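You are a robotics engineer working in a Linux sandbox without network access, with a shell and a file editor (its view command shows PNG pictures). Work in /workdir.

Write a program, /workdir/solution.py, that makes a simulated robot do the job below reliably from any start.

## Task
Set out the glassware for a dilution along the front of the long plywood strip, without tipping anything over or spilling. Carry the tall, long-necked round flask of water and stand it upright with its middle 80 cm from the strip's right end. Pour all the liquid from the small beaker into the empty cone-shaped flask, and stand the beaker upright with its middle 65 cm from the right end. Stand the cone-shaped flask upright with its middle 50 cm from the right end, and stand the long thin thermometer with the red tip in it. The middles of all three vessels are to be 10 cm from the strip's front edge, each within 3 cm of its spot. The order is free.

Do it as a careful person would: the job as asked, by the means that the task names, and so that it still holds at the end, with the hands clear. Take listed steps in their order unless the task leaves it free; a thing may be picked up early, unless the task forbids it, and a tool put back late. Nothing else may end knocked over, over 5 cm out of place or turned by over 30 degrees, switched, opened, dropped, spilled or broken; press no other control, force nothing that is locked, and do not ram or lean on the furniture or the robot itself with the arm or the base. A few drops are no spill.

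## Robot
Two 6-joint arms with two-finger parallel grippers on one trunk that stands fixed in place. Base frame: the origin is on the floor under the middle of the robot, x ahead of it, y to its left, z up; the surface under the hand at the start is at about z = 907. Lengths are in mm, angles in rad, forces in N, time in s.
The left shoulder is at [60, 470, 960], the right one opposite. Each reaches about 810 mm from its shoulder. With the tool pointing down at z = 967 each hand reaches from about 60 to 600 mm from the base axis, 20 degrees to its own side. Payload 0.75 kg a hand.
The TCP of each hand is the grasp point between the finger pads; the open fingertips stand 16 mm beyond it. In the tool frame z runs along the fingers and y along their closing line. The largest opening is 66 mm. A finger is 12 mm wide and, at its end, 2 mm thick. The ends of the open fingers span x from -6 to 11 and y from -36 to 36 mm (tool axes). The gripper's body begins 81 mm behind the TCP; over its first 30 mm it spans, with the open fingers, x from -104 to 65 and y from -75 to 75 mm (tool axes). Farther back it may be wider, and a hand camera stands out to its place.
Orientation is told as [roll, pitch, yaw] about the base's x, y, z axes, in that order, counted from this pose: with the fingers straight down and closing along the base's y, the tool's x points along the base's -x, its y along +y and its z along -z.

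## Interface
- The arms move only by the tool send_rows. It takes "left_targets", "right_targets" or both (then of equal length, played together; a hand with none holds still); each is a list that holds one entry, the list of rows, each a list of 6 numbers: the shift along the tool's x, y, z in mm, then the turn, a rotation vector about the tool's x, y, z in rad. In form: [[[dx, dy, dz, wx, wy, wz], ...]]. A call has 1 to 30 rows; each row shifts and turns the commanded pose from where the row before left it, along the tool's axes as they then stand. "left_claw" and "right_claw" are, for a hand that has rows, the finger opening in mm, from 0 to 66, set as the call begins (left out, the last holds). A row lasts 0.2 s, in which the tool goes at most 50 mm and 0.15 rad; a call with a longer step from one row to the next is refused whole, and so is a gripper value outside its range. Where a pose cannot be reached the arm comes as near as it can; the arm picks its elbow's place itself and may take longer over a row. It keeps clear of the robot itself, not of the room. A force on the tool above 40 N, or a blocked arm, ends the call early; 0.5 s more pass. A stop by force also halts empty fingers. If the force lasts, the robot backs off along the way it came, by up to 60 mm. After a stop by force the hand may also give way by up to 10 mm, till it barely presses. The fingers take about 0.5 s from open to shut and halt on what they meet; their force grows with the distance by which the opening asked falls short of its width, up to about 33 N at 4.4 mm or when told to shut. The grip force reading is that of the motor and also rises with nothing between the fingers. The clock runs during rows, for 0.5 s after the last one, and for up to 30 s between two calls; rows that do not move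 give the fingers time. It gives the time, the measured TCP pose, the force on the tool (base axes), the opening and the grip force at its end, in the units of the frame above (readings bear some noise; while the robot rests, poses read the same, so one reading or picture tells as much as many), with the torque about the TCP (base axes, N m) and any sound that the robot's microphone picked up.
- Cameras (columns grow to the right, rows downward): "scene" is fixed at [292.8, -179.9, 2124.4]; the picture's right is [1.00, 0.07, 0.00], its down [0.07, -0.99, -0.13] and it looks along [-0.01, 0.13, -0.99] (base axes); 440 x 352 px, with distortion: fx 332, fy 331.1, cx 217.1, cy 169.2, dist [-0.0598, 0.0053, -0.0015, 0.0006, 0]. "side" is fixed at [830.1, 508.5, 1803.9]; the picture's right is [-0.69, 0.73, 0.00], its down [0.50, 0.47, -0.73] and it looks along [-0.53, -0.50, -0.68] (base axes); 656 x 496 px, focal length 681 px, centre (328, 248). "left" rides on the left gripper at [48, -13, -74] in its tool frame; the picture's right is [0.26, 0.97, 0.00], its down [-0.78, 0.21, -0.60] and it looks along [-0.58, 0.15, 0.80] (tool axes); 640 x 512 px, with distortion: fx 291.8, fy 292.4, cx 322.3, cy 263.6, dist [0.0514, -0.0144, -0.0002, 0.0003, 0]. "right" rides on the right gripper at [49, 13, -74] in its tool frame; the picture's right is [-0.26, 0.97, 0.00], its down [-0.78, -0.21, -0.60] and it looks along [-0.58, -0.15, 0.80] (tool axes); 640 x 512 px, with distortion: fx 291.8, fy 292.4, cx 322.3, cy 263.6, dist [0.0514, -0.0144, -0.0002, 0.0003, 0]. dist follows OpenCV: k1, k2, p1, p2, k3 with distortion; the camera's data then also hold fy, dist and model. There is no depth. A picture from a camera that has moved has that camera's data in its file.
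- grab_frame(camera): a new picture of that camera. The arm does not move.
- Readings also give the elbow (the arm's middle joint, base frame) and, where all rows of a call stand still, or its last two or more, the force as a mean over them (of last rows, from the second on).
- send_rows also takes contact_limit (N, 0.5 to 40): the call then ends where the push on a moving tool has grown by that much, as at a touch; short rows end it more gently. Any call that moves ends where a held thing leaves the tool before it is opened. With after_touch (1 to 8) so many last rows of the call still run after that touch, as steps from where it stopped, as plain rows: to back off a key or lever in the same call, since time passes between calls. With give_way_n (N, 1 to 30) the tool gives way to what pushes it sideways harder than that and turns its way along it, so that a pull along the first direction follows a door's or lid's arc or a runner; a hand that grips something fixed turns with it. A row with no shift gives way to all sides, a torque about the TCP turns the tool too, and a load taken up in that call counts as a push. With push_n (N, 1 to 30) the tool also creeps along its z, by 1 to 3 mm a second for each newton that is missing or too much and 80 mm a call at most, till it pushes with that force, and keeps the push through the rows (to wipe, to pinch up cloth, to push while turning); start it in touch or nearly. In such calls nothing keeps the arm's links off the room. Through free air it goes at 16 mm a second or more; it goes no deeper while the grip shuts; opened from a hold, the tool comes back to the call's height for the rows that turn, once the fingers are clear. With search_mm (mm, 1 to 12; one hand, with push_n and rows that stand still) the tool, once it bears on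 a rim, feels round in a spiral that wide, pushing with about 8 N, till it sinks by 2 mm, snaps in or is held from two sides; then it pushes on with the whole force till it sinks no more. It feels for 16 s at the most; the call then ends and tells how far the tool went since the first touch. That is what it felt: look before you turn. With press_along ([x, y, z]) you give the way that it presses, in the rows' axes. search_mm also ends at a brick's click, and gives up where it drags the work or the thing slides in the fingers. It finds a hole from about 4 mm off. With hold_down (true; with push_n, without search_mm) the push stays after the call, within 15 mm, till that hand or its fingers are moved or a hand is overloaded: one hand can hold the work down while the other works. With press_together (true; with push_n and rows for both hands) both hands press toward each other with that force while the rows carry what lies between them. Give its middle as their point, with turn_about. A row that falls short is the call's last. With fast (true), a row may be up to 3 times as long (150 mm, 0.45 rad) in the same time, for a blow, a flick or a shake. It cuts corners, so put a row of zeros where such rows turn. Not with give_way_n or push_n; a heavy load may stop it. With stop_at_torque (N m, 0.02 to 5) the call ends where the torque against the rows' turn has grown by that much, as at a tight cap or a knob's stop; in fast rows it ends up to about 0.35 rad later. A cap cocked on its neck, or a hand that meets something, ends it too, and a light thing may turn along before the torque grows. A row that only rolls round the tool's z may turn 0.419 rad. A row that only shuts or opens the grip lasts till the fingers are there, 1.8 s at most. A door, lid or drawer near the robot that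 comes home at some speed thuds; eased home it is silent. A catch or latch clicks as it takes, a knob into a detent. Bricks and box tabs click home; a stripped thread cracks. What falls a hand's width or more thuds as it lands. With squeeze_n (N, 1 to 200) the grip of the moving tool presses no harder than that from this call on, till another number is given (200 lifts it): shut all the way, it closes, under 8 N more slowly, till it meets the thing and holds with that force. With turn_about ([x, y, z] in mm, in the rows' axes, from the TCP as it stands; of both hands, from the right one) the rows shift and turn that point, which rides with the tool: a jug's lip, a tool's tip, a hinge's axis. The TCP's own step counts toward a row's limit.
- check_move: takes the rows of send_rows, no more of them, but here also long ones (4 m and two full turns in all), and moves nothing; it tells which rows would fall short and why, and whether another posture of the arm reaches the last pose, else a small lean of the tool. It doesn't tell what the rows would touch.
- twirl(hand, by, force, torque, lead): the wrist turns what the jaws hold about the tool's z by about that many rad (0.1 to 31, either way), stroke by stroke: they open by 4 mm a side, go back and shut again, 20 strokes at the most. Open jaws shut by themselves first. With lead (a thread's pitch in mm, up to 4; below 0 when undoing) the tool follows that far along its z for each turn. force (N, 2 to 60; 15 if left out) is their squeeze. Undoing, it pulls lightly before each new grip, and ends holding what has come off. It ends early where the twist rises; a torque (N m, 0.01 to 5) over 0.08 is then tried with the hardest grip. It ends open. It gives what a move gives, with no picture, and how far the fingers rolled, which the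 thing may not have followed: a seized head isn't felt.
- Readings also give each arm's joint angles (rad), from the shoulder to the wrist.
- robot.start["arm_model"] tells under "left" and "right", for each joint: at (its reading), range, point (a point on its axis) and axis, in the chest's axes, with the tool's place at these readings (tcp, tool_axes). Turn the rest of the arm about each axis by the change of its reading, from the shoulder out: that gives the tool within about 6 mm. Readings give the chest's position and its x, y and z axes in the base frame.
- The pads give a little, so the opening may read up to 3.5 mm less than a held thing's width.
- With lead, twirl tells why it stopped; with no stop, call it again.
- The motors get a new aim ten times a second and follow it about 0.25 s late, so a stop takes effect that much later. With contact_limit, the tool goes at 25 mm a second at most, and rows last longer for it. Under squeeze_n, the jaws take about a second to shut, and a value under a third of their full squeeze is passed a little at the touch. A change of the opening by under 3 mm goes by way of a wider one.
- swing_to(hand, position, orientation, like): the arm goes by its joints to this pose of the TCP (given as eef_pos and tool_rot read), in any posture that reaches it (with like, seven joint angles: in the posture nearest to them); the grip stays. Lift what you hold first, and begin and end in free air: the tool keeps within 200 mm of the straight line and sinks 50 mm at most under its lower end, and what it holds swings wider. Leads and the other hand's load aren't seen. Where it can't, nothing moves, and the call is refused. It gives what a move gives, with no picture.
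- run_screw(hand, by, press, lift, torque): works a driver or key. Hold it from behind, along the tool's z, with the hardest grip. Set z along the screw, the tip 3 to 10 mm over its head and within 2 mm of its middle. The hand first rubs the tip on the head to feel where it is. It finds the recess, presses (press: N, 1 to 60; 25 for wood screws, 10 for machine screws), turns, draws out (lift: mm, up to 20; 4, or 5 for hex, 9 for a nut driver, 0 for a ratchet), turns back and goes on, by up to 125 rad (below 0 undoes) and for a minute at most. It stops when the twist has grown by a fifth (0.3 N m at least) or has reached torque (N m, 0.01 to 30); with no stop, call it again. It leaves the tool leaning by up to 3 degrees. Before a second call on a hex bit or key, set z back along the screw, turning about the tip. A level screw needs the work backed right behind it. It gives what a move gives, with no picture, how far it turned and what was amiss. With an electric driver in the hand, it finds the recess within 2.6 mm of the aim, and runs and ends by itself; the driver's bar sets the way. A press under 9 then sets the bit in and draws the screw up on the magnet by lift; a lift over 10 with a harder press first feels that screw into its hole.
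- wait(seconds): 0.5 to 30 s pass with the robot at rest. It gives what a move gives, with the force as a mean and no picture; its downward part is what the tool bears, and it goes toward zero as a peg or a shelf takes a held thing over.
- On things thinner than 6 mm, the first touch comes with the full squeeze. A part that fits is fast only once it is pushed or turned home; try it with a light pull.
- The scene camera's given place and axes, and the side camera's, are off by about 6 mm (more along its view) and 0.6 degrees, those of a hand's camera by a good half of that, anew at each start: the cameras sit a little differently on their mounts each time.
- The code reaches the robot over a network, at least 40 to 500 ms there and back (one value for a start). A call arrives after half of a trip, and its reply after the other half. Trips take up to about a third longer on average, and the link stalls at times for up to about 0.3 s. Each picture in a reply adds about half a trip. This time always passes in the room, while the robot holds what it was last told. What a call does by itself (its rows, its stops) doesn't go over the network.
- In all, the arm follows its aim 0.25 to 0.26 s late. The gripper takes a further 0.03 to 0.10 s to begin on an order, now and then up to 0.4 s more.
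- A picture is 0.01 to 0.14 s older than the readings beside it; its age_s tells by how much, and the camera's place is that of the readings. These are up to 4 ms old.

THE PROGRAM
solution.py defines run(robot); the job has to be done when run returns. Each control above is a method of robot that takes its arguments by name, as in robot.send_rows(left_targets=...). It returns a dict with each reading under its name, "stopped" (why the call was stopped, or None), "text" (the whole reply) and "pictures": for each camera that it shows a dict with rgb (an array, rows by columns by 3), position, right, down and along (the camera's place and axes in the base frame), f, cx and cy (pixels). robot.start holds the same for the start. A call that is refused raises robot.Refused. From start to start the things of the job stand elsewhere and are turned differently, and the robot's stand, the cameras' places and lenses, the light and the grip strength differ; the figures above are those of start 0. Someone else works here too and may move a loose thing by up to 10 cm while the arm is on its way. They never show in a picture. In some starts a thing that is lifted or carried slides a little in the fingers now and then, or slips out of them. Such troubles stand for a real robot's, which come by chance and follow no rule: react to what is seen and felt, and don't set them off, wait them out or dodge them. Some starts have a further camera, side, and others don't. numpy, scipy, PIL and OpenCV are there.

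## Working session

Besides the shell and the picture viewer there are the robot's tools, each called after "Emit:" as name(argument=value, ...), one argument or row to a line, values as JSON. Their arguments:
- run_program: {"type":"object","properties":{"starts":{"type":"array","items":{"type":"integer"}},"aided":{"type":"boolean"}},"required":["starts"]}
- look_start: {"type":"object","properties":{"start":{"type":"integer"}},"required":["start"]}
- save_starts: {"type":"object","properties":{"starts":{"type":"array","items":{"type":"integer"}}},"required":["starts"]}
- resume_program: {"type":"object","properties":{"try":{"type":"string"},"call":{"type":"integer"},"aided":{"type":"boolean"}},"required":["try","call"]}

Start 0 reads:
t: 0.0
left_eef_pos: [300.1, 470.4, 1158.0]
left_tool_rot: [0.0, 0.005, -0.002]
left_ft_force: [-0.2, -0.2, -0.1]
left_moment: [-0.01, 0.06, 0.02]
left_grip_width: 65.7
left_gripper_force: 0.0
left_joint angles: [-0.002, -0.337, 0.0, 1.585, 0.0, 1.901, -0.003]
left_elbow: [19.3, 470.2, 1266.9]
right_eef_pos: [300.6, -469.6, 1158.1]
right_tool_rot: [0.002, 0.007, -0.003]
right_ft_force: [-0.1, 0.2, 0.6]
right_moment: [-0.01, 0.06, 0.0]
right_grip_width: 65.9
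right_gripper_force: 0.1
right_joint angles: [0.0, -0.337, 0.0, 1.585, 0.002, 1.901, 0.002]
right_elbow: [15.4, -472.0, 1266.4]
chest position: [-0.0, -0.1, 960.1]
chest axes: [[1.0, 0.0, 0.0], [0.0, 1.0, 0.0], [0.0, 0.0, 1.0]]
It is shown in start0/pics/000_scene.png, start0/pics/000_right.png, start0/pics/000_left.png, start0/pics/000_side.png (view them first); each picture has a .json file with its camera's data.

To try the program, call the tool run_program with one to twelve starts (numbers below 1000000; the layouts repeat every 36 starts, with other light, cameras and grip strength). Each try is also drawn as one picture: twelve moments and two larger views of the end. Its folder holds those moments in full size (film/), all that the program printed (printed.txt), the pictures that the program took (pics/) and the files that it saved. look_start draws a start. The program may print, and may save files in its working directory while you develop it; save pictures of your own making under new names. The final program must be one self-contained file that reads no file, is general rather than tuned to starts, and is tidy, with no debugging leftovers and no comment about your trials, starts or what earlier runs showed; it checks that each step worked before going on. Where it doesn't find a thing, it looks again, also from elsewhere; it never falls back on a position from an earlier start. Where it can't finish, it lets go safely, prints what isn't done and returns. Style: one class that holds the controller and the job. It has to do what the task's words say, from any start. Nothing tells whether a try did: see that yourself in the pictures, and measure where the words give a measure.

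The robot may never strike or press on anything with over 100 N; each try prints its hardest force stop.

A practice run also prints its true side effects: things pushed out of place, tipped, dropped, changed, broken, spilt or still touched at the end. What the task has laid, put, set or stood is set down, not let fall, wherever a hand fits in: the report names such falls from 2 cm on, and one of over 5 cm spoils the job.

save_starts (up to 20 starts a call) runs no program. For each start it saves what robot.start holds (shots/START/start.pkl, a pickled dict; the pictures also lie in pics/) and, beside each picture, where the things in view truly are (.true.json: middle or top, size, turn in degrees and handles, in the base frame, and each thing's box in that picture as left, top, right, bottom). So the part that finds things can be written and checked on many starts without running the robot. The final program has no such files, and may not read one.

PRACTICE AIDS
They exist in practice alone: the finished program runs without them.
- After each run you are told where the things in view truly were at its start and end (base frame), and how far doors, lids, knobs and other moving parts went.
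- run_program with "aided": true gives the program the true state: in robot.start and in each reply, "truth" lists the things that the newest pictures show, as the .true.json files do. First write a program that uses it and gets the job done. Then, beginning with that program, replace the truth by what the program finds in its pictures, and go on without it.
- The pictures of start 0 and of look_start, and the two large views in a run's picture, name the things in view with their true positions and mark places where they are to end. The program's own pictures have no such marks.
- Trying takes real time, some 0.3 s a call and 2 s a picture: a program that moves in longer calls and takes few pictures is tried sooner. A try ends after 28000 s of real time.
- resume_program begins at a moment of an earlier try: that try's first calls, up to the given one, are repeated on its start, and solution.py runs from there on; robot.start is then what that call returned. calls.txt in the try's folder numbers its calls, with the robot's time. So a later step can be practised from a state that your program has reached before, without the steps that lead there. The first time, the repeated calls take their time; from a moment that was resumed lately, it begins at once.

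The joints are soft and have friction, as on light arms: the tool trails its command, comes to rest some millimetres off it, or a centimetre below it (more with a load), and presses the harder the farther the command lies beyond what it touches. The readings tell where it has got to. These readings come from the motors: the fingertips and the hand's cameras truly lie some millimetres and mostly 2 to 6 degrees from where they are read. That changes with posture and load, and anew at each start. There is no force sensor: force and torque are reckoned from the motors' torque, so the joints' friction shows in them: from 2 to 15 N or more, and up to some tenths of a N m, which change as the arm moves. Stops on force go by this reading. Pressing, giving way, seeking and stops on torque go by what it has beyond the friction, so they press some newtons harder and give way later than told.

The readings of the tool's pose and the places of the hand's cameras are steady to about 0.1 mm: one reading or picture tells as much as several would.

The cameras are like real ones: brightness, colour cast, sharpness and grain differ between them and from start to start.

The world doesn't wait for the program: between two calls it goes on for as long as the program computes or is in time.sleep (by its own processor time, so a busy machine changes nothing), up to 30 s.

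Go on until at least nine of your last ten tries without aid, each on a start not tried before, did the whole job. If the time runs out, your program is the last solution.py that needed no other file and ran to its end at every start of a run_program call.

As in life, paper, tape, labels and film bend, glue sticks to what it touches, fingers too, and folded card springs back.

```bash
cd /workdir; ls -laR . | head -50; for f in start0/pics/*.json; do echo $f; cat $f; echo; done; nproc; free -g; python3 -V
```

```text
.:
total 16
drwxr-xr-x  4 agent agent 4096 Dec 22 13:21 .
drwxr-xr-x 22 root  root  4096 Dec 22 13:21 ..
drwxr-xr-x  2 agent agent 4096 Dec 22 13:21 pics
drwxr-xr-x  3 agent agent 4096 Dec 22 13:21 start0

./pics:
total 8
drwxr-xr-x 2 agent agent 4096 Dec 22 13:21 .
drwxr-xr-x 4 agent agent 4096 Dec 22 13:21 ..

./start0:
total 12
drwxr-xr-x 3 agent agent 4096 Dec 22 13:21 .
drwxr-xr-x 4 agent agent 4096 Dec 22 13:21 ..
drwxr-xr-x 2 agent agent 4096 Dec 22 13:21 pics

./start0/pics:
total 1412
drwxr-xr-x 2 agent agent   4096 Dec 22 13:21 .
drwxr-xr-x 3 agent agent   4096 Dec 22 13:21 ..
-rw-r--r-- 1 agent agent    273 Jan  1  1970 000_left.json
-rw-r--r-- 1 agent agent 384778 Jan  1  1970 000_left.png
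-rw-r--r-- 1 agent agent    274 Jan  1  1970 000_right.json
-rw-r--r-- 1 agent agent 358759 Jan  1  1970 000_right.png
-rw-r--r-- 1 agent agent    273 Jan  1  1970 000_scene.json
-rw-r--r-- 1 agent agent 222884 Jan  1  1970 000_scene.png
-rw-r--r-- 1 agent agent    195 Jan  1  1970 000_side.json
-rw-r--r-- 1 agent agent 449294 Jan  1  1970 000_side.png
start0/pics/000_left.json
{"position": [252.0, 457.9, 1231.7], "right": [-0.2555, 0.9668, 0.002], "down": [0.7798, 0.2049, 0.5915], "along": [0.5715, 0.1527, -0.8063], "f": 291.8, "cx": 322.3, "cy": 263.6, "fy": 292.4, "dist": [0.0514, -0.0144, -0.0002, 0.0003, 0], "model": "radial", "age_s": 0.03}
start0/pics/000_right.json
{"position": [252.9, -457.1, 1231.8], "right": [0.2576, 0.9663, 0.0], "down": [0.7796, -0.2079, 0.5907], "along": [0.5707, -0.1522, -0.8069], "f": 291.8, "cx": 322.3, "cy": 263.6, "fy": 292.4, "dist": [0.0514, -0.0144, -0.0002, 0.0003, 0], "model": "radial", "age_s": 0.042}
start0/pics/000_scene.json
{"position": [292.8, -179.9, 2124.4], "right": [0.9973, 0.0736, 0.0], "down": [0.073, -0.9893, -0.1261], "along": [-0.0093, 0.1257, -0.992], "f": 332.0, "cx": 217.1, "cy": 169.2, "fy": 331.1, "dist": [-0.0598, 0.0053, -0.0015, 0.0006, 0], "model": "radial", "age_s": 0.052}
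start0/pics/000_side.json
{"position": [830.1, 508.5, 1803.9], "right": [-0.6864, 0.7272, 0.0], "down": [0.498, 0.4701, -0.7287], "along": [-0.5299, -0.5002, -0.6848], "f": 681.4, "cx": 328.0, "cy": 248.0, "age_s": 0.089}
2
               total        used        free      shared  buff/cache   available
Mem:               3           0           3           0           0           3
Swap:              0           0           0
Python 3.13.15
```

View /workdir/start0/pics/000_scene.png

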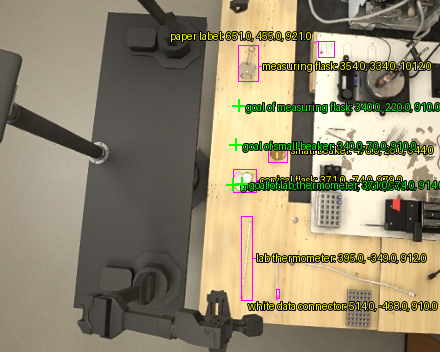

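View /workdir/start0/pics/000_side.png

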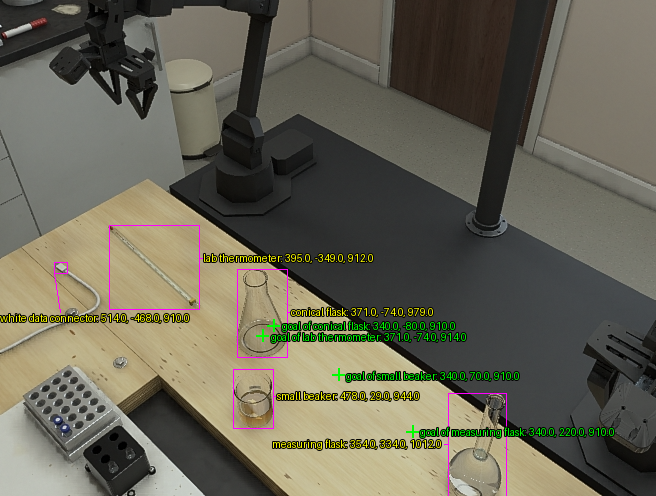

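View /workdir/start0/pics/000_left.png

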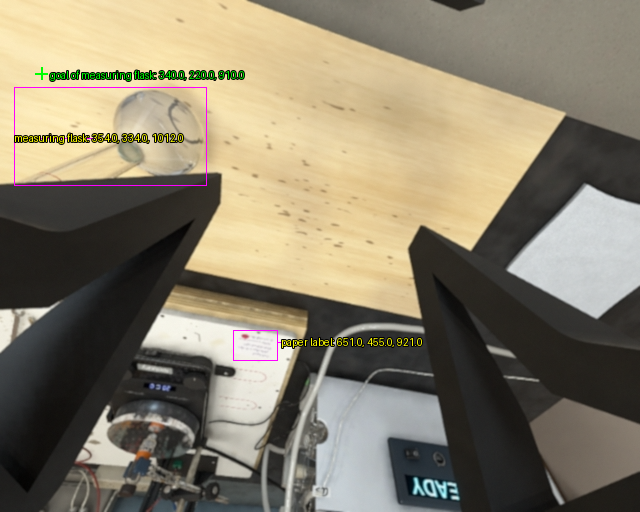

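View /workdir/start0/pics/000_right.png

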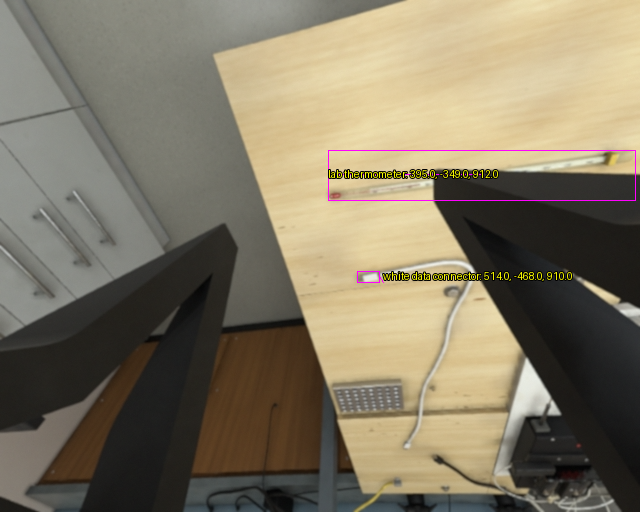

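Emit:
save_starts(
  starts=[0,1,2,3,4,5,6,7,8,9,10,11,12,13,14,15,16,17,18,19],
)

```text
shots/0: start.pkl, pics/000_scene.true.json, pics/000_right.true.json, pics/000_left.true.json, pics/000_side.true.json
shots/1: start.pkl, pics/000_scene.true.json, pics/000_right.true.json, pics/000_left.true.json, pics/000_side.true.json
shots/2: start.pkl, pics/000_scene.true.json, pics/000_right.true.json, pics/000_left.true.json, pics/000_side.true.json
shots/3: start.pkl, pics/000_scene.true.json, pics/000_right.true.json, pics/000_left.true.json, pics/000_side.true.json
shots/4: start.pkl, pics/000_scene.true.json, pics/000_right.true.json, pics/000_left.true.json, pics/000_side.true.json
shots/5: start.pkl, pics/000_scene.true.json, pics/000_right.true.json, pics/000_left.true.json, pics/000_side.true.json
shots/6: start.pkl, pics/000_scene.true.json, pics/000_right.true.json, pics/000_left.true.json, pics/000_side.true.json
shots/7: start.pkl, pics/000_scene.true.json, pics/000_right.true.json, pics/000_left.true.json, pics/000_side.true.json
shots/8: start.pkl, pics/000_scene.true.json, pics/000_right.true.json, pics/000_left.true.json, pics/000_side.true.json
shots/9: start.pkl, pics/000_scene.true.json, pics/000_right.true.json, pics/000_left.true.json, pics/000_side.true.json
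shots/10: start.pkl, pics/000_scene.true.json, pics/000_right.true.json, pics/000_left.true.json, pics/000_side.true.json
shots/11: start.pkl, pics/000_scene.true.json, pics/000_right.true.json, pics/000_left.true.json, pics/000_side.true.json
shots/12: start.pkl, pics/000_scene.true.json, pics/000_right.true.json, pics/000_left.true.json, pics/000_side.true.json
shots/13: start.pkl, pics/000_scene.true.json, pics/000_right.true.json, pics/000_left.true.json, pics/000_side.true.json
shots/14: start.pkl, pics/000_scene.true.json, pics/000_right.true.json, pics/000_left.true.json, pics/000_side.true.json
shots/15: start.pkl, pics/000_scene.true.json, pics/000_right.true.json, pics/000_left.true.json, pics/000_side.true.json
shots/16: start.pkl, pics/000_scene.true.json, pics/000_right.true.json, pics/000_left.true.json, pics/000_side.true.json
shots/17: start.pkl, pics/000_scene.true.json, pics/000_right.true.json, pics/000_left.true.json, pics/000_side.true.json
shots/18: start.pkl, pics/000_scene.true.json, pics/000_right.true.json, pics/000_left.true.json, pics/000_side.true.json
shots/19: start.pkl, pics/000_scene.true.json, pics/000_right.true.json, pics/000_left.true.json, pics/000_side.true.json
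```

```bash
cd /workdir; ls -R shots | head -40; cat shots/0/pics/*true.json
```

```text
shots:
0
1
10
11
12
13
14
15
16
17
18
19
2
3
4
5
6
7
8
9

shots/0:
pics
start.pkl

shots/0/pics:
000_left.json
000_left.png
000_left.true.json
000_right.json
000_right.png
000_right.true.json
000_scene.json
000_scene.png
000_scene.true.json
000_side.json
000_side.png
000_side.true.json

{"time_s": 0.0, "things": [{"name": "small beaker", "centre": [478.0, 29.0, 944.0], "size": [57.0, 56.0, 73.0], "yaw": -59.0, "tilt": 0, "foot_top_z": [907.0, 980.0]}, {"name": "conical flask", "centre": [371.0, -74.0, 979.0], "size": [84.0, 84.0, 145.0], "yaw": 88.0, "tilt": 0, "foot_top_z": [907.0, 1052.0]}, {"name": "plywood front strip", "top": [371.0, 65.0, 907.0], "size": [1240.0, 252.0], "yaw": -90.0}, {"name": "measuring flask", "centre": [354.0, 334.0, 1012.0], "size": [71.0, 71.0, 210.0], "yaw": -52.0, "tilt": 0, "foot_top_z": [907.0, 1117.0], "box": [14, 87, 206, 185]}, {"name": "lab thermometer", "centre": [395.0, -349.0, 912.0], "size": [300.0, 11.0, 11.0], "yaw": 87.0, "tilt": 0, "foot_top_z": [907.0, 918.0]}, {"name": "white data connector", "centre": [514.0, -468.0, 910.0], "size": [28.0, 12.0, 7.0], "yaw": -85.0, "tilt": 0, "foot_top_z": [907.0, 914.0]}, {"name": "paper label", "centre": [651.0, 455.0, 921.0], "size": [64.0, 58.0, 0.0], "yaw": -90.0, "tilt": 0, "foot_top_z": [920.0, 921.0], "box": [233, 330, 277, 360]}]}{"time_s": 0.0, "things": [{"name": "small beaker", "centre": [478.0, 29.0, 944.0], "size": [57.0, 56.0, 73.0], "yaw": -59.0, "tilt": 0, "foot_top_z": [907.0, 980.0]}, {"name": "conical flask", "centre": [371.0, -74.0, 979.0], "size": [84.0, 84.0, 145.0], "yaw": 88.0, "tilt": 0, "foot_top_z": [907.0, 1052.0]}, {"name": "plywood front strip", "top": [371.0, 65.0, 907.0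], "size": [1240.0, 252.0], "yaw": -90.0}, {"name": "measuring flask", "centre": [354.0, 334.0, 1012.0], "size": [71.0, 71.0, 210.0], "yaw": -52.0, "tilt": 0, "foot_top_z": [907.0, 1117.0]}, {"name": "lab thermometer", "centre": [395.0, -349.0, 912.0], "size": [300.0, 11.0, 11.0], "yaw": 87.0, "tilt": 0, "foot_top_z": [907.0, 918.0], "box": [328, 150, 635, 200]}, {"name": "white data connector", "centre": [514.0, -468.0, 910.0], "size": [28.0, 12.0, 7.0], "yaw": -85.0, "tilt": 0, "foot_top_z": [907.0, 914.0], "box": [357, 271, 379, 282]}, {"name": "paper label", "centre": [651.0, 455.0, 921.0], "size": [64.0, 58.0, 0.0], "yaw": -90.0, "tilt": 0, "foot_top_z": [920.0, 921.0]}]}{"time_s": 0.0, "things": [{"name": "small beaker", "centre": [478.0, 29.0, 944.0], "size": [57.0, 56.0, 73.0], "yaw": -59.0, "tilt": 0, "foot_top_z": [907.0, 980.0], "box": [268, 144, 287, 162]}, {"name": "conical flask", "centre": [371.0, -74.0, 979.0], "size": [84.0, 84.0, 145.0], "yaw": 88.0, "tilt": 0, "foot_top_z": [907.0, 1052.0], "box": [233, 169, 256, 192]}, {"name": "plywood front strip", "top": [371.0, 65.0, 907.0], "size": [1240.0, 252.0], "yaw": -90.0}, {"name": "measuring flask", "centre": [354.0, 334.0, 1012.0], "size": [71.0, 71.0, 210.0], "yaw": -52.0, "tilt": 0, "foot_top_z": [907.0, 1117.0], "box": [238, 45, 258, 81]}, {"name": "lab thermometer", "centre": [395.0, -349.0, 912.0], "size": [300.0, 11.0, 11.0], "yaw": 87.0, "tilt": 0, "foot_top_z": [907.0, 918.0], "box": [241, 216, 252, 300]}, {"name": "white data connector", "centre": [514.0, -468.0, 910.0], "size": [28.0, 12.0, 7.0], "yaw": -85.0, "tilt": 0, "foot_top_z": [907.0, 914.0], "box": [276, 289, 279, 298]}, {"name": "paper label", "centre": [651.0, 455.0, 921.0], "size": [64.0, 58.0, 0.0], "yaw": -90.0, "tilt": 0, "foot_top_z":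 [920.0, 921.0], "box": [318, 41, 334, 57]}]}{"time_s": 0.0, "things": [{"name": "small beaker", "centre": [478.0, 29.0, 944.0], "size": [57.0, 56.0, 73.0], "yaw": -59.0, "tilt": 0, "foot_top_z": [907.0, 980.0], "box": [233, 369, 273, 428]}, {"name": "conical flask", "centre": [371.0, -74.0, 979.0], "size": [84.0, 84.0, 145.0], "yaw": 88.0, "tilt": 0, "foot_top_z": [907.0, 1052.0], "box": [237, 269, 287, 357]}, {"name": "plywood front strip", "top": [371.0, 65.0, 907.0], "size": [1240.0, 252.0], "yaw": -90.0}, {"name": "measuring flask", "centre": [354.0, 334.0, 1012.0], "size": [71.0, 71.0, 210.0], "yaw": -52.0, "tilt": 0, "foot_top_z": [907.0, 1117.0], "box": [448, 393, 506, 496]}, {"name": "lab thermometer", "centre": [395.0, -349.0, 912.0], "size": [300.0, 11.0, 11.0], "yaw": 87.0, "tilt": 0, "foot_top_z": [907.0, 918.0], "box": [109, 225, 199, 309]}, {"name": "white data connector", "centre": [514.0, -468.0, 910.0], "size": [28.0, 12.0, 7.0], "yaw": -85.0, "tilt": 0, "foot_top_z": [907.0, 914.0], "box": [54, 262, 67, 273]}, {"name": "paper label", "centre": [651.0, 455.0, 921.0], "size": [64.0, 58.0, 0.0], "yaw": -90.0, "tilt": 0, "foot_top_z": [920.0, 921.0]}]}
```

Emit:
save_starts(
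  starts=[20,21,22,23,24,25,26,27,28,29,30,31,32,33,34,35,36,37,38,39],
)

```text
shots/20: start.pkl, pics/000_scene.true.json, pics/000_right.true.json, pics/000_left.true.json, pics/000_side.true.json
shots/21: start.pkl, pics/000_scene.true.json, pics/000_right.true.json, pics/000_left.true.json, pics/000_side.true.json
shots/22: start.pkl, pics/000_scene.true.json, pics/000_right.true.json, pics/000_left.true.json, pics/000_side.true.json
shots/23: start.pkl, pics/000_scene.true.json, pics/000_right.true.json, pics/000_left.true.json, pics/000_side.true.json
shots/24: start.pkl, pics/000_scene.true.json, pics/000_right.true.json, pics/000_left.true.json, pics/000_side.true.json
shots/25: start.pkl, pics/000_scene.true.json, pics/000_right.true.json, pics/000_left.true.json, pics/000_side.true.json
shots/26: start.pkl, pics/000_scene.true.json, pics/000_right.true.json, pics/000_left.true.json, pics/000_side.true.json
shots/27: start.pkl, pics/000_scene.true.json, pics/000_right.true.json, pics/000_left.true.json, pics/000_side.true.json
shots/28: start.pkl, pics/000_scene.true.json, pics/000_right.true.json, pics/000_left.true.json, pics/000_side.true.json
shots/29: start.pkl, pics/000_scene.true.json, pics/000_right.true.json, pics/000_left.true.json, pics/000_side.true.json
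shots/30: start.pkl, pics/000_scene.true.json, pics/000_right.true.json, pics/000_left.true.json, pics/000_side.true.json
shots/31: start.pkl, pics/000_scene.true.json, pics/000_right.true.json, pics/000_left.true.json, pics/000_side.true.json
shots/32: start.pkl, pics/000_scene.true.json, pics/000_right.true.json, pics/000_left.true.json, pics/000_side.true.json
shots/33: start.pkl, pics/000_scene.true.json, pics/000_right.true.json, pics/000_left.true.json, pics/000_side.true.json
shots/34: start.pkl, pics/000_scene.true.json, pics/000_right.true.json, pics/000_left.true.json, pics/000_side.true.json
shots/35: start.pkl, pics/000_scene.true.json, pics/000_right.true.json, pics/000_left.true.json, pics/000_side.true.json
shots/36: start.pkl, pics/000_scene.true.json, pics/000_right.true.json, pics/000_left.true.json, pics/000_side.true.json
shots/37: start.pkl, pics/000_scene.true.json, pics/000_right.true.json, pics/000_left.true.json, pics/000_side.true.json
shots/38: start.pkl, pics/000_scene.true.json, pics/000_right.true.json, pics/000_left.true.json, pics/000_side.true.json
shots/39: start.pkl, pics/000_scene.true.json, pics/000_right.true.json, pics/000_left.true.json, pics/000_side.true.json
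```

```bash
cd /workdir; cat > dump.py <<'E'
import pickle,json,numpy as np,glob,os
s=pickle.load(open('shots/0/start.pkl','rb'))
for k,v in s.items():
    if k=='pictures':
        for c,p in v.items(): print(c,{a:(b if a!='rgb' else b.shape) for a,b in p.items()})
    else: print(k,repr(v))
for i in range(40):
    t=json.load(open(f'shots/{i}/pics/000_scene.true.json'))['things']
    s=pickle.load(open(f'shots/{i}/start.pkl','rb'))
    print(i,'side' in s['pictures'],s['pictures']['scene']['position'],s['pictures']['scene']['rgb'].shape,s['left_eef_pos'],s['right_eef_pos'])
    for o in t:
        if o['name'] in('paper label','white data connector'): continue
        print('    ',o['name'],o.get('centre',o.get('top')),o['size'],o['yaw'])
E
python3 dump.py
```

```text
stopped None
text 't: 0.0\nleft_eef_pos: [300.1, 470.4, 1158.0]\nleft_tool_rot: [0.0, 0.005, -0.002]\nleft_ft_force: [-0.2, -0.2, -0.1]\nleft_moment: [-0.01, 0.06, 0.02]\nleft_grip_width: 65.7\nleft_gripper_force: 0.0\nleft_joint angles: [-0.002, -0.337, 0.0, 1.585, 0.0, 1.901, -0.003]\nleft_elbow: [19.3, 470.2, 1266.9]\nright_eef_pos: [300.6, -469.6, 1158.1]\nright_tool_rot: [0.002, 0.007, -0.003]\nright_ft_force: [-0.1, 0.2, 0.6]\nright_moment: [-0.01, 0.06, 0.0]\nright_grip_width: 65.9\nright_gripper_force: 0.1\nright_joint angles: [0.0, -0.337, 0.0, 1.585, 0.002, 1.901, 0.002]\nright_elbow: [15.4, -472.0, 1266.4]\nchest position: [-0.0, -0.1, 960.1]\nchest axes: [[1.0, 0.0, 0.0], [0.0, 1.0, 0.0], [0.0, 0.0, 1.0]]'
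t 0.0
left_eef_pos [300.1, 470.4, 1158.0]
left_tool_rot [0.0, 0.005, -0.002]
left_ft_force [-0.2, -0.2, -0.1]
left_moment [-0.01, 0.06, 0.02]
left_grip_width 65.7
left_gripper_force 0.0
left_joint angles [-0.002, -0.337, 0.0, 1.585, 0.0, 1.901, -0.003]
left_elbow [19.3, 470.2, 1266.9]
right_eef_pos [300.6, -469.6, 1158.1]
right_tool_rot [0.002, 0.007, -0.003]
right_ft_force [-0.1, 0.2, 0.6]
right_moment [-0.01, 0.06, 0.0]
right_grip_width 65.9
right_gripper_force 0.1
right_joint angles [0.0, -0.337, 0.0, 1.585, 0.002, 1.901, 0.002]
right_elbow [15.4, -472.0, 1266.4]
chest position [-0.0, -0.1, 960.1]
chest axes [[1.0, 0.0, 0.0], [0.0, 1.0, 0.0], [0.0, 0.0, 1.0]]
scene {'position': array([ 292.8, -179.9, 2124.4]), 'right': array([0.9973, 0.0736, 0.    ]), 'down': array([ 0.073 , -0.9893, -0.1261]), 'along': array([-0.0093,  0.1257, -0.992 ]), 'f': 332.0, 'cx': 217.1, 'cy': 169.2, 'fy': 331.1, 'dist': array([-0.0598,  0.0053, -0.0015,  0.0006,  0.    ]), 'model': 'radial', 'age_s': 0.052, 'rgb': (352, 440, 3)}
right {'position': array([ 252.9, -457.1, 1231.8]), 'right': array([0.2576, 0.9663, 0.    ]), 'down': array([ 0.7796, -0.2079,  0.5907]), 'along': array([ 0.5707, -0.1522, -0.8069]), 'f': 291.8, 'cx': 322.3, 'cy': 263.6, 'fy': 292.4, 'dist': array([ 0.0514, -0.0144, -0.0002,  0.0003,  0.    ]), 'model': 'radial', 'age_s': 0.042, 'rgb': (512, 640, 3)}
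left {'position': array([ 252. ,  457.9, 1231.7]), 'right': array([-0.2555,  0.9668,  0.002 ]), 'down': array([0.7798, 0.2049, 0.5915]), 'along': array([ 0.5715,  0.1527, -0.8063]), 'f': 291.8, 'cx': 322.3, 'cy': 263.6, 'fy': 292.4, 'dist': array([ 0.0514, -0.0144, -0.0002,  0.0003,  0.    ]), 'model': 'radial', 'age_s': 0.03, 'rgb': (512, 640, 3)}
side {'position': array([ 830.1,  508.5, 1803.9]), 'right': array([-0.6864,  0.7272,  0.    ]), 'down': array([ 0.498 ,  0.4701, -0.7287]), 'along': array([-0.5299, -0.5002, -0.6848]), 'f': 681.4, 'cx': 328.0, 'cy': 248.0, 'age_s': 0.089, 'rgb': (496, 656, 3)}
arm_model {'left': {'at': [-0.00122, -0.33685, 0.0, 1.58546, -0.00052, 1.89979, -0.00401], 'range': [[-3.05433, 3.05433], [-1.81514, 1.22173], [0.0, 0.0], [0.03491, 3.10669], [-3.05433, 3.05433], [-1.8326, 2.19911], [-3.05433, 3.05433]], 'point': [[60.0, 470.0, -48.0], [60.0, 470.0, 0.0], [60.0, 470.0, 0.0], [17.1, 469.9, 302.8], [206.8, 470.2, 366.1], [301.6, 470.3, 397.8], [300.9, 470.4, 293.1]], 'axis': [[0.0, 0.0, -1.0], [-0.0013, 1.0, 0.0], [0.0, 0.0, 0.0], [-0.0013, 1.0, 0.0], [-0.9486, -0.0012, -0.3166], [-0.0015, 1.0, 0.0005], [0.0069, -0.0005, 1.0]], 'slides': [False, False, False, False, False, False, False], 'tcp': [300.3, 470.4, 198.1], 'tool_axes': [[-1.0, 0.0017, 0.0061], [0.0017, 1.0, 0.0005], [-0.0061, 0.0005, -1.0]]}, 'right': {'at': [-0.00052, -0.33615, 0.0, 1.58458, 0.00227, 1.90084, 0.00227], 'range': [[-3.05433, 3.05433], [-1.81514, 1.22173], [0.0, 0.0], [0.03491, 3.10669], [-3.05433, 3.05433], [-1.8326, 2.19911], [-3.05433, 3.05433]], 'point': [[60.0, -470.0, -48.1], [60.0, -470.0, 0.0], [60.0, -470.0, 0.0], [17.3, -470.0, 302.9], [207.0, -470.1, 366.2], [301.8, -470.1, 397.9], [301.0, -469.9, 293.1]], 'axis': [[0.0, 0.0, 1.0], [0.0005, 1.0, 0.0], [0.0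, 0.0, 0.0], [0.0005, 1.0, 0.0], [0.9485, -0.0005, 0.3167], [-0.0002, 1.0, 0.0021], [-0.0077, 0.0021, -1.0]], 'slides': [False, False, False, False, False, False, False], 'tcp': [300.4, -469.7, 198.1], 'tool_axes': [[-1.0, 0.0028, 0.0069], [0.0028, 1.0, 0.0021], [-0.0069, 0.0021, -1.0]]}}
0 True [ 292.8 -179.9 2124.4] (352, 440, 3) [300.1, 470.4, 1158.0] [300.6, -469.6, 1158.1]
     small beaker [478.0, 29.0, 944.0] [57.0, 56.0, 73.0] -59.0
     conical flask [371.0, -74.0, 979.0] [84.0, 84.0, 145.0] 88.0
     plywood front strip [371.0, 65.0, 907.0] [1240.0, 252.0] -90.0
     measuring flask [354.0, 334.0, 1012.0] [71.0, 71.0, 210.0] -52.0
     lab thermometer [395.0, -349.0, 912.0] [300.0, 11.0, 11.0] 87.0
1 True [ 615.8 -117.8 2109.7] (352, 440, 3) [300.4, 469.6, 1157.9] [300.5, -470.2, 1158.1]
     small beaker [369.0, 8.0, 944.0] [57.0, 56.0, 73.0] 66.0
     conical flask [507.0, -179.0, 979.0] [84.0, 84.0, 145.0] 61.0
     plywood front strip [421.0, 15.0, 907.0] [1240.0, 252.0] -90.0
     measuring flask [357.0, 329.0, 1012.0] [71.0, 71.0, 210.0] -115.0
     lab thermometer [406.0, -404.0, 912.0] [300.0, 11.0, 11.0] -155.0
2 True [ 317.6 -232.2 2141.4] (352, 440, 3) [300.3, 470.2, 1158.0] [300.6, -470.0, 1158.6]
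     small beaker [372.0, 42.0, 944.0] [57.0, 56.0, 73.0] 38.0
     conical flask [422.0, -124.0, 979.0] [84.0, 84.0, 145.0] 87.0
     plywood front strip [371.0, 65.0, 907.0] [1240.0, 252.0] -90.0
     measuring flask [309.0, 373.0, 1012.0] [71.0, 71.0, 210.0] -155.0
     lab thermometer [436.0, -368.0, 912.0] [300.0, 11.0, 11.0] -94.0
3 True [ 657.3 -224.6 2012.9] (352, 440, 3) [300.5, 470.4, 1158.2] [300.4, -470.2, 1158.3]
     small beaker [435.0, 62.0, 944.0] [57.0, 56.0, 73.0] -15.0
     conical flask [505.0, -103.0, 979.0] [84.0, 84.0, 145.0] -56.0
     plywood front strip [421.0, 65.0, 907.0] [1240.0, 252.0] -90.0
     measuring flask [534.0, 425.0, 1012.0] [71.0, 71.0, 210.0] -2.0
     lab thermometer [413.0, -299.0, 912.0] [300.0, 11.0, 11.0] 134.0
4 True [ 582.4 -107.3 2131.8] (352, 440, 3) [300.5, 469.9, 1158.1] [300.6, -469.8, 1157.9]
     small beaker [394.0, -48.0, 944.0] [57.0, 56.0, 73.0] 161.0
     conical flask [325.0, -194.0, 979.0] [84.0, 84.0, 145.0] 63.0
     plywood front strip [371.0, 15.0, 907.0] [1240.0, 252.0] -90.0
     measuring flask [326.0, 232.0, 1012.0] [71.0, 71.0, 210.0] 35.0
     lab thermometer [389.0, -419.0, 912.0] [300.0, 11.0, 11.0] 105.0
5 True [ 522.8  -81.4 2079.6] (352, 440, 3) [300.4, 469.8, 1158.1] [300.7, -470.1, 1158.5]
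     small beaker [420.0, 34.0, 944.0] [57.0, 56.0, 73.0] 102.0
     conical flask [419.0, -80.0, 979.0] [84.0, 84.0, 145.0] -155.0
     plywood front strip [421.0, 115.0, 907.0] [1240.0, 252.0] -90.0
     measuring flask [361.0, 312.0, 1012.0] [71.0, 71.0, 210.0] 7.0
     lab thermometer [398.0, -295.0, 912.0] [300.0, 11.0, 11.0] -62.0
6 True [ 214.7 -109.5 2054.3] (352, 440, 3) [300.2, 470.0, 1157.8] [300.3, -469.7, 1158.5]
     small beaker [331.0, 68.0, 944.0] [57.0, 56.0, 73.0] 165.0
     conical flask [429.0, -3.0, 979.0] [84.0, 84.0, 145.0] -104.0
     plywood front strip [371.0, 115.0, 907.0] [1240.0, 252.0] -90.0
     measuring flask [446.0, 226.0, 1012.0] [71.0, 71.0, 210.0] 163.0
     lab thermometer [311.0, -260.0, 912.0] [300.0, 11.0, 11.0] 85.0
7 True [ 246.9 -278.5 2013.7] (352, 440, 3) [300.5, 470.2, 1157.9] [300.7, -470.5, 1158.2]
     small beaker [499.0, 153.0, 944.0] [57.0, 56.0, 73.0] -51.0
     conical flask [420.0, -74.0, 979.0] [84.0, 84.0, 145.0] 104.0
     plywood front strip [421.0, 115.0, 907.0] [1240.0, 252.0] -90.0
     measuring flask [529.0, 326.0, 1012.0] [71.0, 71.0, 210.0] -94.0
     lab thermometer [526.0, -161.0, 912.0] [300.0, 11.0, 11.0] -97.0
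8 True [ 192.8 -126.3 2109.6] (352, 440, 3) [300.4, 469.7, 1157.8] [300.8, -469.8, 1158.2]
     small beaker [485.0, 1.0, 944.0] [57.0, 56.0, 73.0] 82.0
     conical flask [559.0, -130.0, 979.0] [84.0, 84.0, 145.0] 8.0
     plywood front strip [471.0, 65.0, 907.0] [1240.0, 252.0] -90.0
     measuring flask [592.0, 322.0, 1012.0] [71.0, 71.0, 210.0] 142.0
     lab thermometer [496.0, -347.0, 912.0] [300.0, 11.0, 11.0] 68.0
9 True [   2.8  -64.7 2084.5] (352, 440, 3) [300.5, 470.3, 1157.8] [300.6, -470.5, 1158.6]
     small beaker [494.0, 17.0, 944.0] [57.0, 56.0, 73.0] 62.0
     conical flask [354.0, -82.0, 979.0] [84.0, 84.0, 145.0] -18.0
     plywood front strip [371.0, 65.0, 907.0] [1240.0, 252.0] -90.0
     measuring flask [312.0, 276.0, 1012.0] [71.0, 71.0, 210.0] 175.0
     lab thermometer [390.0, -349.0, 912.0] [300.0, 11.0, 11.0] -87.0
10 True [ 263.  -245.6 2104.3] (352, 440, 3) [300.3, 470.3, 1158.0] [300.3, -470.5, 1158.5]
     small beaker [492.0, -47.0, 944.0] [57.0, 56.0, 73.0] -147.0
     conical flask [529.0, -256.0, 979.0] [84.0, 84.0, 145.0] 51.0
     plywood front strip [421.0, 15.0, 907.0] [1240.0, 252.0] -90.0
     measuring flask [476.0, 263.0, 1012.0] [71.0, 71.0, 210.0] -66.0
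     lab thermometer [369.0, -369.0, 912.0] [300.0, 11.0, 11.0] -69.0
11 True [ 632.7  -52.3 2112.3] (352, 440, 3) [300.3, 470.3, 1158.2] [300.4, -469.8, 1158.3]
     small beaker [453.0, 83.0, 944.0] [57.0, 56.0, 73.0] -153.0
     conical flask [434.0, -99.0, 979.0] [84.0, 84.0, 145.0] -153.0
     plywood front strip [421.0, 65.0, 907.0] [1240.0, 252.0] -90.0
     measuring flask [342.0, 318.0, 1012.0] [71.0, 71.0, 210.0] 19.0
     lab thermometer [452.0, -356.0, 912.0] [300.0, 11.0, 11.0] 63.0
12 True [ 199.  -170.7 2113.4] (352, 440, 3) [300.1, 470.0, 1158.3] [300.6, -470.2, 1158.5]
     small beaker [383.0, 80.0, 944.0] [57.0, 56.0, 73.0] -92.0
     conical flask [408.0, -80.0, 979.0] [84.0, 84.0, 145.0] -73.0
     plywood front strip [421.0, 15.0, 907.0] [1240.0, 252.0] -90.0
     measuring flask [482.0, 334.0, 1012.0] [71.0, 71.0, 210.0] -120.0
     lab thermometer [357.0, -358.0, 912.0] [300.0, 11.0, 11.0] 80.0
13 True [ 162.4   57.9 2050. ] (352, 440, 3) [300.5, 469.8, 1158.2] [300.5, -470.3, 1158.4]
     small beaker [467.0, 59.0, 944.0] [57.0, 56.0, 73.0] -173.0
     conical flask [329.0, -67.0, 979.0] [84.0, 84.0, 145.0] -104.0
     plywood front strip [371.0, 65.0, 907.0] [1240.0, 252.0] -90.0
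     measuring flask [447.0, 425.0, 1012.0] [71.0, 71.0, 210.0] 34.0
     lab thermometer [465.0, -247.0, 912.0] [300.0, 11.0, 11.0] -170.0
14 True [ 483.1  -52.3 2160.7] (352, 440, 3) [300.2, 469.9, 1157.8] [300.4, -469.5, 1158.2]
     small beaker [442.0, 114.0, 944.0] [57.0, 56.0, 73.0] -50.0
     conical flask [486.0, -114.0, 979.0] [84.0, 84.0, 145.0] -7.0
     plywood front strip [371.0, 65.0, 907.0] [1240.0, 252.0] -90.0
     measuring flask [407.0, 412.0, 1012.0] [71.0, 71.0, 210.0] -153.0
     lab thermometer [476.0, -388.0, 912.0] [300.0, 11.0, 11.0] 95.0
15 True [ 424.8 -157.7 2140.4] (352, 440, 3) [300.4, 470.1, 1158.4] [300.7, -470.0, 1158.3]
     small beaker [497.0, 139.0, 944.0] [57.0, 56.0, 73.0] 91.0
     conical flask [395.0, -125.0, 979.0] [84.0, 84.0, 145.0] -151.0
     plywood front strip [371.0, 65.0, 907.0] [1240.0, 252.0] -90.0
     measuring flask [426.0, 431.0, 1012.0] [71.0, 71.0, 210.0] 173.0
     lab thermometer [417.0, -369.0, 912.0] [300.0, 11.0, 11.0] 103.0
16 True [ 307.7  -81.3 2081.1] (352, 440, 3) [300.6, 470.5, 1158.0] [300.4, -470.8, 1158.1]
     small beaker [411.0, 12.0, 944.0] [57.0, 56.0, 73.0] 153.0
     conical flask [334.0, -103.0, 979.0] [84.0, 84.0, 145.0] -129.0
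     plywood front strip [371.0, 65.0, 907.0] [1240.0, 252.0] -90.0
     measuring flask [490.0, 338.0, 1012.0] [71.0, 71.0, 210.0] -8.0
     lab thermometer [349.0, -310.0, 912.0] [300.0, 11.0, 11.0] -36.0
17 True [ 498.5 -366.8 2050.4] (352, 440, 3) [300.2, 469.7, 1157.8] [300.2, -469.8, 1158.4]
     small beaker [497.0, 211.0, 944.0] [57.0, 56.0, 73.0] -48.0
     conical flask [498.0, -83.0, 979.0] [84.0, 84.0, 145.0] 85.0
     plywood front strip [421.0, 115.0, 907.0] [1240.0, 252.0] -90.0
     measuring flask [503.0, 325.0, 1012.0] [71.0, 71.0, 210.0] -18.0
     lab thermometer [448.0, -328.0, 912.0] [300.0, 11.0, 11.0] 95.0
18 True [ 596.7 -293.3 2009.5] (352, 440, 3) [300.3, 469.7, 1158.1] [300.4, -469.6, 1158.3]
     small beaker [559.0, 224.0, 944.0] [57.0, 56.0, 73.0] 106.0
     conical flask [571.0, -15.0, 979.0] [84.0, 84.0, 145.0] -50.0
     plywood front strip [471.0, 165.0, 907.0] [1240.0, 252.0] -90.0
     measuring flask [484.0, 337.0, 1012.0] [71.0, 71.0, 210.0] -61.0
     lab thermometer [408.0, -226.0, 912.0] [300.0, 11.0, 11.0] -128.0
19 True [ 291.9  -21.4 2061.9] (352, 440, 3) [300.2, 470.7, 1158.2] [300.6, -470.2, 1158.4]
     small beaker [383.0, 199.0, 944.0] [57.0, 56.0, 73.0] -130.0
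     conical flask [533.0, -42.0, 979.0] [84.0, 84.0, 145.0] -30.0
     plywood front strip [421.0, 115.0, 907.0] [1240.0, 252.0] -90.0
     measuring flask [540.0, 290.0, 1012.0] [71.0, 71.0, 210.0] 176.0
     lab thermometer [406.0, -215.0, 912.0] [300.0, 11.0, 11.0] 179.0
20 True [  73.     4.5 2114.9] (352, 440, 3) [300.6, 469.7, 1158.1] [300.6, -469.8, 1158.7]
     small beaker [369.0, 64.0, 944.0] [57.0, 56.0, 73.0] 66.0
     conical flask [360.0, -165.0, 979.0] [84.0, 84.0, 145.0] -141.0
     plywood front strip [371.0, 65.0, 907.0] [1240.0, 252.0] -90.0
     measuring flask [306.0, 353.0, 1012.0] [71.0, 71.0, 210.0] -163.0
     lab thermometer [358.0, -362.0, 912.0] [300.0, 11.0, 11.0] 143.0
21 True [ 644.8   36.1 2024.6] (352, 440, 3) [300.5, 470.1, 1158.2] [300.3, -470.0, 1158.2]
     small beaker [506.0, 107.0, 944.0] [57.0, 56.0, 73.0] 65.0
     conical flask [440.0, -120.0, 979.0] [84.0, 84.0, 145.0] -90.0
     plywood front strip [371.0, 65.0, 907.0] [1240.0, 252.0] -90.0
     measuring flask [362.0, 387.0, 1012.0] [71.0, 71.0, 210.0] -154.0
     lab thermometer [281.0, -287.0, 912.0] [300.0, 11.0, 11.0] -94.0
22 True [ 822.1  -92.3 2320.8] (352, 440, 3) [300.5, 469.6, 1157.8] [300.2, -470.0, 1158.6]
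     small beaker [364.0, 141.0, 944.0] [57.0, 56.0, 73.0] 127.0
     conical flask [397.0, -72.0, 979.0] [84.0, 84.0, 145.0] -14.0
     plywood front strip [371.0, 65.0, 907.0] [1240.0, 252.0] -90.0
     measuring flask [450.0, 335.0, 1012.0] [71.0, 71.0, 210.0] -85.0
     lab thermometer [466.0, -237.0, 912.0] [300.0, 11.0, 11.0] 28.0
23 True [ 417.4  296.8 2024.5] (352, 440, 3) [299.9, 469.9, 1158.4] [300.6, -470.1, 1158.1]
     small beaker [314.0, 66.0, 944.0] [57.0, 56.0, 73.0] 101.0
     conical flask [462.0, -54.0, 979.0] [84.0, 84.0, 145.0] 49.0
     plywood front strip [371.0, 65.0, 907.0] [1240.0, 252.0] -90.0
     measuring flask [365.0, 264.0, 1012.0] [71.0, 71.0, 210.0] -102.0
     lab thermometer [373.0, -294.0, 912.0] [300.0, 11.0, 11.0] -144.0
24 True [ 442.7 -274.  2026.8] (352, 440, 3) [300.7, 469.5, 1158.1] [300.4, -470.0, 1158.6]
     small beaker [369.0, 65.0, 944.0] [57.0, 56.0, 73.0] -145.0
     conical flask [364.0, -71.0, 979.0] [84.0, 84.0, 145.0] -28.0
     plywood front strip [371.0, 65.0, 907.0] [1240.0, 252.0] -90.0
     measuring flask [403.0, 338.0, 1012.0] [71.0, 71.0, 210.0] -152.0
     lab thermometer [490.0, -286.0, 912.0] [300.0, 11.0, 11.0] 11.0
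25 True [ 256.7  -49.1 2060. ] (352, 440, 3) [300.3, 469.8, 1158.2] [300.6, -469.3, 1158.0]
     small beaker [444.0, 191.0, 944.0] [57.0, 56.0, 73.0] 134.0
     conical flask [434.0, -4.0, 979.0] [84.0, 84.0, 145.0] -40.0
     plywood front strip [421.0, 115.0, 907.0] [1240.0, 252.0] -90.0
     measuring flask [354.0, 325.0, 1012.0] [71.0, 71.0, 210.0] 113.0
     lab thermometer [402.0, -269.0, 912.0] [300.0, 11.0, 11.0] 7.0
26 True [ 270.6 -197.7 2043.1] (352, 440, 3) [300.2, 469.9, 1158.0] [300.6, -470.2, 1158.4]
     small beaker [400.0, 0.0, 944.0] [57.0, 56.0, 73.0] 90.0
     conical flask [391.0, -201.0, 979.0] [84.0, 84.0, 145.0] 139.0
     plywood front strip [371.0, 65.0, 907.0] [1240.0, 252.0] -90.0
     measuring flask [433.0, 220.0, 1012.0] [71.0, 71.0, 210.0] -73.0
     lab thermometer [453.0, -314.0, 912.0] [300.0, 11.0, 11.0] -177.0
27 True [  86.9 -133.5 2027.2] (352, 440, 3) [300.4, 469.9, 1158.0] [300.6, -470.2, 1158.5]
     small beaker [419.0, 68.0, 944.0] [57.0, 56.0, 73.0] -154.0
     conical flask [371.0, -140.0, 979.0] [84.0, 84.0, 145.0] -117.0
     plywood front strip [371.0, 65.0, 907.0] [1240.0, 252.0] -90.0
     measuring flask [319.0, 321.0, 1012.0] [71.0, 71.0, 210.0] -36.0
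     lab thermometer [348.0, -307.0, 912.0] [300.0, 11.0, 11.0] -4.0
28 True [ 518.3 -169.7 2041.7] (352, 440, 3) [300.2, 470.3, 1157.9] [300.4, -470.1, 1158.5]
     small beaker [528.0, 159.0, 944.0] [57.0, 56.0, 73.0] -128.0
     conical flask [476.0, -27.0, 979.0] [84.0, 84.0, 145.0] 108.0
     plywood front strip [421.0, 115.0, 907.0] [1240.0, 252.0] -90.0
     measuring flask [360.0, 354.0, 1012.0] [71.0, 71.0, 210.0] 125.0
     lab thermometer [376.0, -273.0, 912.0] [300.0, 11.0, 11.0] 110.0
29 True [ 430.2 -108.  2107. ] (352, 440, 3) [300.8, 470.2, 1158.1] [300.5, -469.8, 1158.2]
     small beaker [306.0, 119.0, 944.0] [57.0, 56.0, 73.0] -95.0
     conical flask [360.0, -121.0, 979.0] [84.0, 84.0, 145.0] 101.0
     plywood front strip [371.0, 115.0, 907.0] [1240.0, 252.0] -90.0
     measuring flask [456.0, 409.0, 1012.0] [71.0, 71.0, 210.0] -112.0
     lab thermometer [381.0, -316.0, 912.0] [300.0, 11.0, 11.0] 51.0
30 True [ 239.4 -222.1 2033.5] (352, 440, 3) [300.1, 470.4, 1158.3] [300.5, -469.9, 1158.7]
     small beaker [368.0, 162.0, 944.0] [57.0, 56.0, 73.0] -5.0
     conical flask [354.0, -7.0, 979.0] [84.0, 84.0, 145.0] -29.0
     plywood front strip [371.0, 115.0, 907.0] [1240.0, 252.0] -90.0
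     measuring flask [365.0, 406.0, 1012.0] [71.0, 71.0, 210.0] -61.0
     lab thermometer [473.0, -181.0, 912.0] [300.0, 11.0, 11.0] -92.0
31 True [ 660.7 -135.8 2072. ] (352, 440, 3) [300.3, 470.0, 1157.8] [300.6, -470.3, 1158.3]
     small beaker [434.0, -18.0, 944.0] [57.0, 56.0, 73.0] -17.0
     conical flask [518.0, -187.0, 979.0] [84.0, 84.0, 145.0] -132.0
     plywood front strip [471.0, 65.0, 907.0] [1240.0, 252.0] -90.0
     measuring flask [542.0, 338.0, 1012.0] [71.0, 71.0, 210.0] 22.0
     lab thermometer [423.0, -327.0, 912.0] [300.0, 11.0, 11.0] -92.0
32 True [ 672.1   19.7 1992.8] (352, 440, 3) [299.9, 470.4, 1157.8] [300.6, -469.8, 1158.5]
     small beaker [429.0, 226.0, 944.0] [57.0, 56.0, 73.0] 109.0
     conical flask [411.0, -44.0, 979.0] [84.0, 84.0, 145.0] -66.0
     plywood front strip [421.0, 215.0, 907.0] [1240.0, 252.0] -90.0
     measuring flask [462.0, 377.0, 1012.0] [71.0, 71.0, 210.0] -38.0
     lab thermometer [392.0, -232.0, 912.0] [300.0, 11.0, 11.0] 40.0
33 True [ 388.1  -70.9 2056.1] (352, 440, 3) [300.4, 469.6, 1157.9] [300.6, -470.4, 1158.4]
     small beaker [486.0, 149.0, 944.0] [57.0, 56.0, 73.0] -79.0
     conical flask [371.0, -99.0, 979.0] [84.0, 84.0, 145.0] -143.0
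     plywood front strip [371.0, 65.0, 907.0] [1240.0, 252.0] -90.0
     measuring flask [454.0, 389.0, 1012.0] [71.0, 71.0, 210.0] 78.0
     lab thermometer [392.0, -277.0, 912.0] [300.0, 11.0, 11.0] -14.0
34 True [ 303.6 -292.7 2082.2] (352, 440, 3) [300.6, 469.8, 1158.1] [300.6, -470.4, 1158.2]
     small beaker [357.0, 60.0, 944.0] [57.0, 56.0, 73.0] 10.0
     conical flask [484.0, -95.0, 979.0] [84.0, 84.0, 145.0] -66.0
     plywood front strip [371.0, 65.0, 907.0] [1240.0, 252.0] -90.0
     measuring flask [387.0, 211.0, 1012.0] [71.0, 71.0, 210.0] -94.0
     lab thermometer [370.0, -328.0, 912.0] [300.0, 11.0, 11.0] -81.0
35 True [ 358.2 -328.6 2091.3] (352, 440, 3) [300.5, 469.7, 1158.0] [300.7, -470.5, 1158.5]
     small beaker [406.0, 27.0, 944.0] [57.0, 56.0, 73.0] -97.0
     conical flask [364.0, -98.0, 979.0] [84.0, 84.0, 145.0] 129.0
     plywood front strip [371.0, 65.0, 907.0] [1240.0, 252.0] -90.0
     measuring flask [378.0, 358.0, 1012.0] [71.0, 71.0, 210.0] -123.0
     lab thermometer [410.0, -330.0, 912.0] [300.0, 11.0, 11.0] -107.0
36 True [ 480.5 -268.1 2088.8] (352, 440, 3) [300.3, 470.2, 1158.1] [300.5, -469.7, 1158.2]
     small beaker [478.0, 29.0, 944.0] [57.0, 56.0, 73.0] -59.0
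     conical flask [371.0, -74.0, 979.0] [84.0, 84.0, 145.0] 88.0
     plywood front strip [371.0, 65.0, 907.0] [1240.0, 252.0] -90.0
     measuring flask [354.0, 334.0, 1012.0] [71.0, 71.0, 210.0] -52.0
     lab thermometer [395.0, -349.0, 912.0] [300.0, 11.0, 11.0] 87.0
37 True [ 338.7 -157.9 2142.1] (352, 440, 3) [300.4, 469.9, 1157.8] [300.5, -470.0, 1158.0]
     small beaker [369.0, 8.0, 944.0] [57.0, 56.0, 73.0] 66.0
     conical flask [507.0, -179.0, 979.0] [84.0, 84.0, 145.0] 61.0
     plywood front strip [421.0, 15.0, 907.0] [1240.0, 252.0] -90.0
     measuring flask [357.0, 329.0, 1012.0] [71.0, 71.0, 210.0] -115.0
     lab thermometer [406.0, -404.0, 912.0] [300.0, 11.0, 11.0] -155.0
38 True [ 588.7    4.2 2114.7] (352, 440, 3) [300.5, 470.0, 1158.2] [300.6, -470.0, 1158.6]
     small beaker [372.0, 42.0, 944.0] [57.0, 56.0, 73.0] 38.0
     conical flask [422.0, -124.0, 979.0] [84.0, 84.0, 145.0] 87.0
     plywood front strip [371.0, 65.0, 907.0] [1240.0, 252.0] -90.0
     measuring flask [309.0, 373.0, 1012.0] [71.0, 71.0, 210.0] -155.0
     lab thermometer [436.0, -368.0, 912.0] [300.0, 11.0, 11.0] -94.0
39 True [ 214.5   71.2 2078.2] (352, 440, 3) [300.7, 470.3, 1158.2] [300.4, -470.4, 1158.6]
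     small beaker [435.0, 62.0, 944.0] [57.0, 56.0, 73.0] -15.0
     conical flask [505.0, -103.0, 979.0] [84.0, 84.0, 145.0] -56.0
     plywood front strip [421.0, 65.0, 907.0] [1240.0, 252.0] -90.0
     measuring flask [534.0, 425.0, 1012.0] [71.0, 71.0, 210.0] -2.0
     lab thermometer [413.0, -299.0, 912.0] [300.0, 11.0, 11.0] 134.0
```

```bash
cd /workdir; mkdir -p tmp; cat > mont.py <<'E'
import sys,cv2,numpy as np
def mont(files,cols,out,scale=1.0,labels=None):
    ims=[cv2.imread(f) if isinstance(f,str) else f for f in files]
    ims=[cv2.resize(i,None,fx=scale,fy=scale,interpolation=cv2.INTER_AREA if scale<1 else cv2.INTER_CUBIC) for i in ims]
    h=max(i.shape[0] for i in ims);w=max(i.shape[1] for i in ims)
    rows=(len(ims)+cols-1)//cols
    M=np.zeros((rows*h,cols*w,3),np.uint8)
    for k,i in enumerate(ims):
        r,c=divmod(k,cols);M[r*h:r*h+i.shape[0],c*w:c*w+i.shape[1]]=i
        if labels: cv2.putText(M,str(labels[k]),(c*w+4,r*h+16),0,0.55,(0,0,255),2)
    cv2.imwrite(out,M)
if __name__=='__main__':
    mont(sys.argv[4:],int(sys.argv[2]),sys.argv[1],float(sys.argv[3]),[f.split('/')[-1][:-4] for f in sys.argv[4:]])
E
python3 -c "
from mont import *
mont([f'shots/{i}/pics/000_scene.png' for i in range(12)],4,'tmp/m1.png',1.0,list(range(12)))
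mont([f'shots/{i}/pics/000_side.png' for i in range(9)],3,'tmp/m2.png',1.0,list(range(12)))
mont([f'shots/{i}/pics/000_right.png' for i in range(9)],3,'tmp/m3.png',1.0,list(range(12)))
mont([f'shots/{i}/pics/000_left.png' for i in range(9)],3,'tmp/m4.png',1.0,list(range(12)))
"
```

```text
(no output)
```

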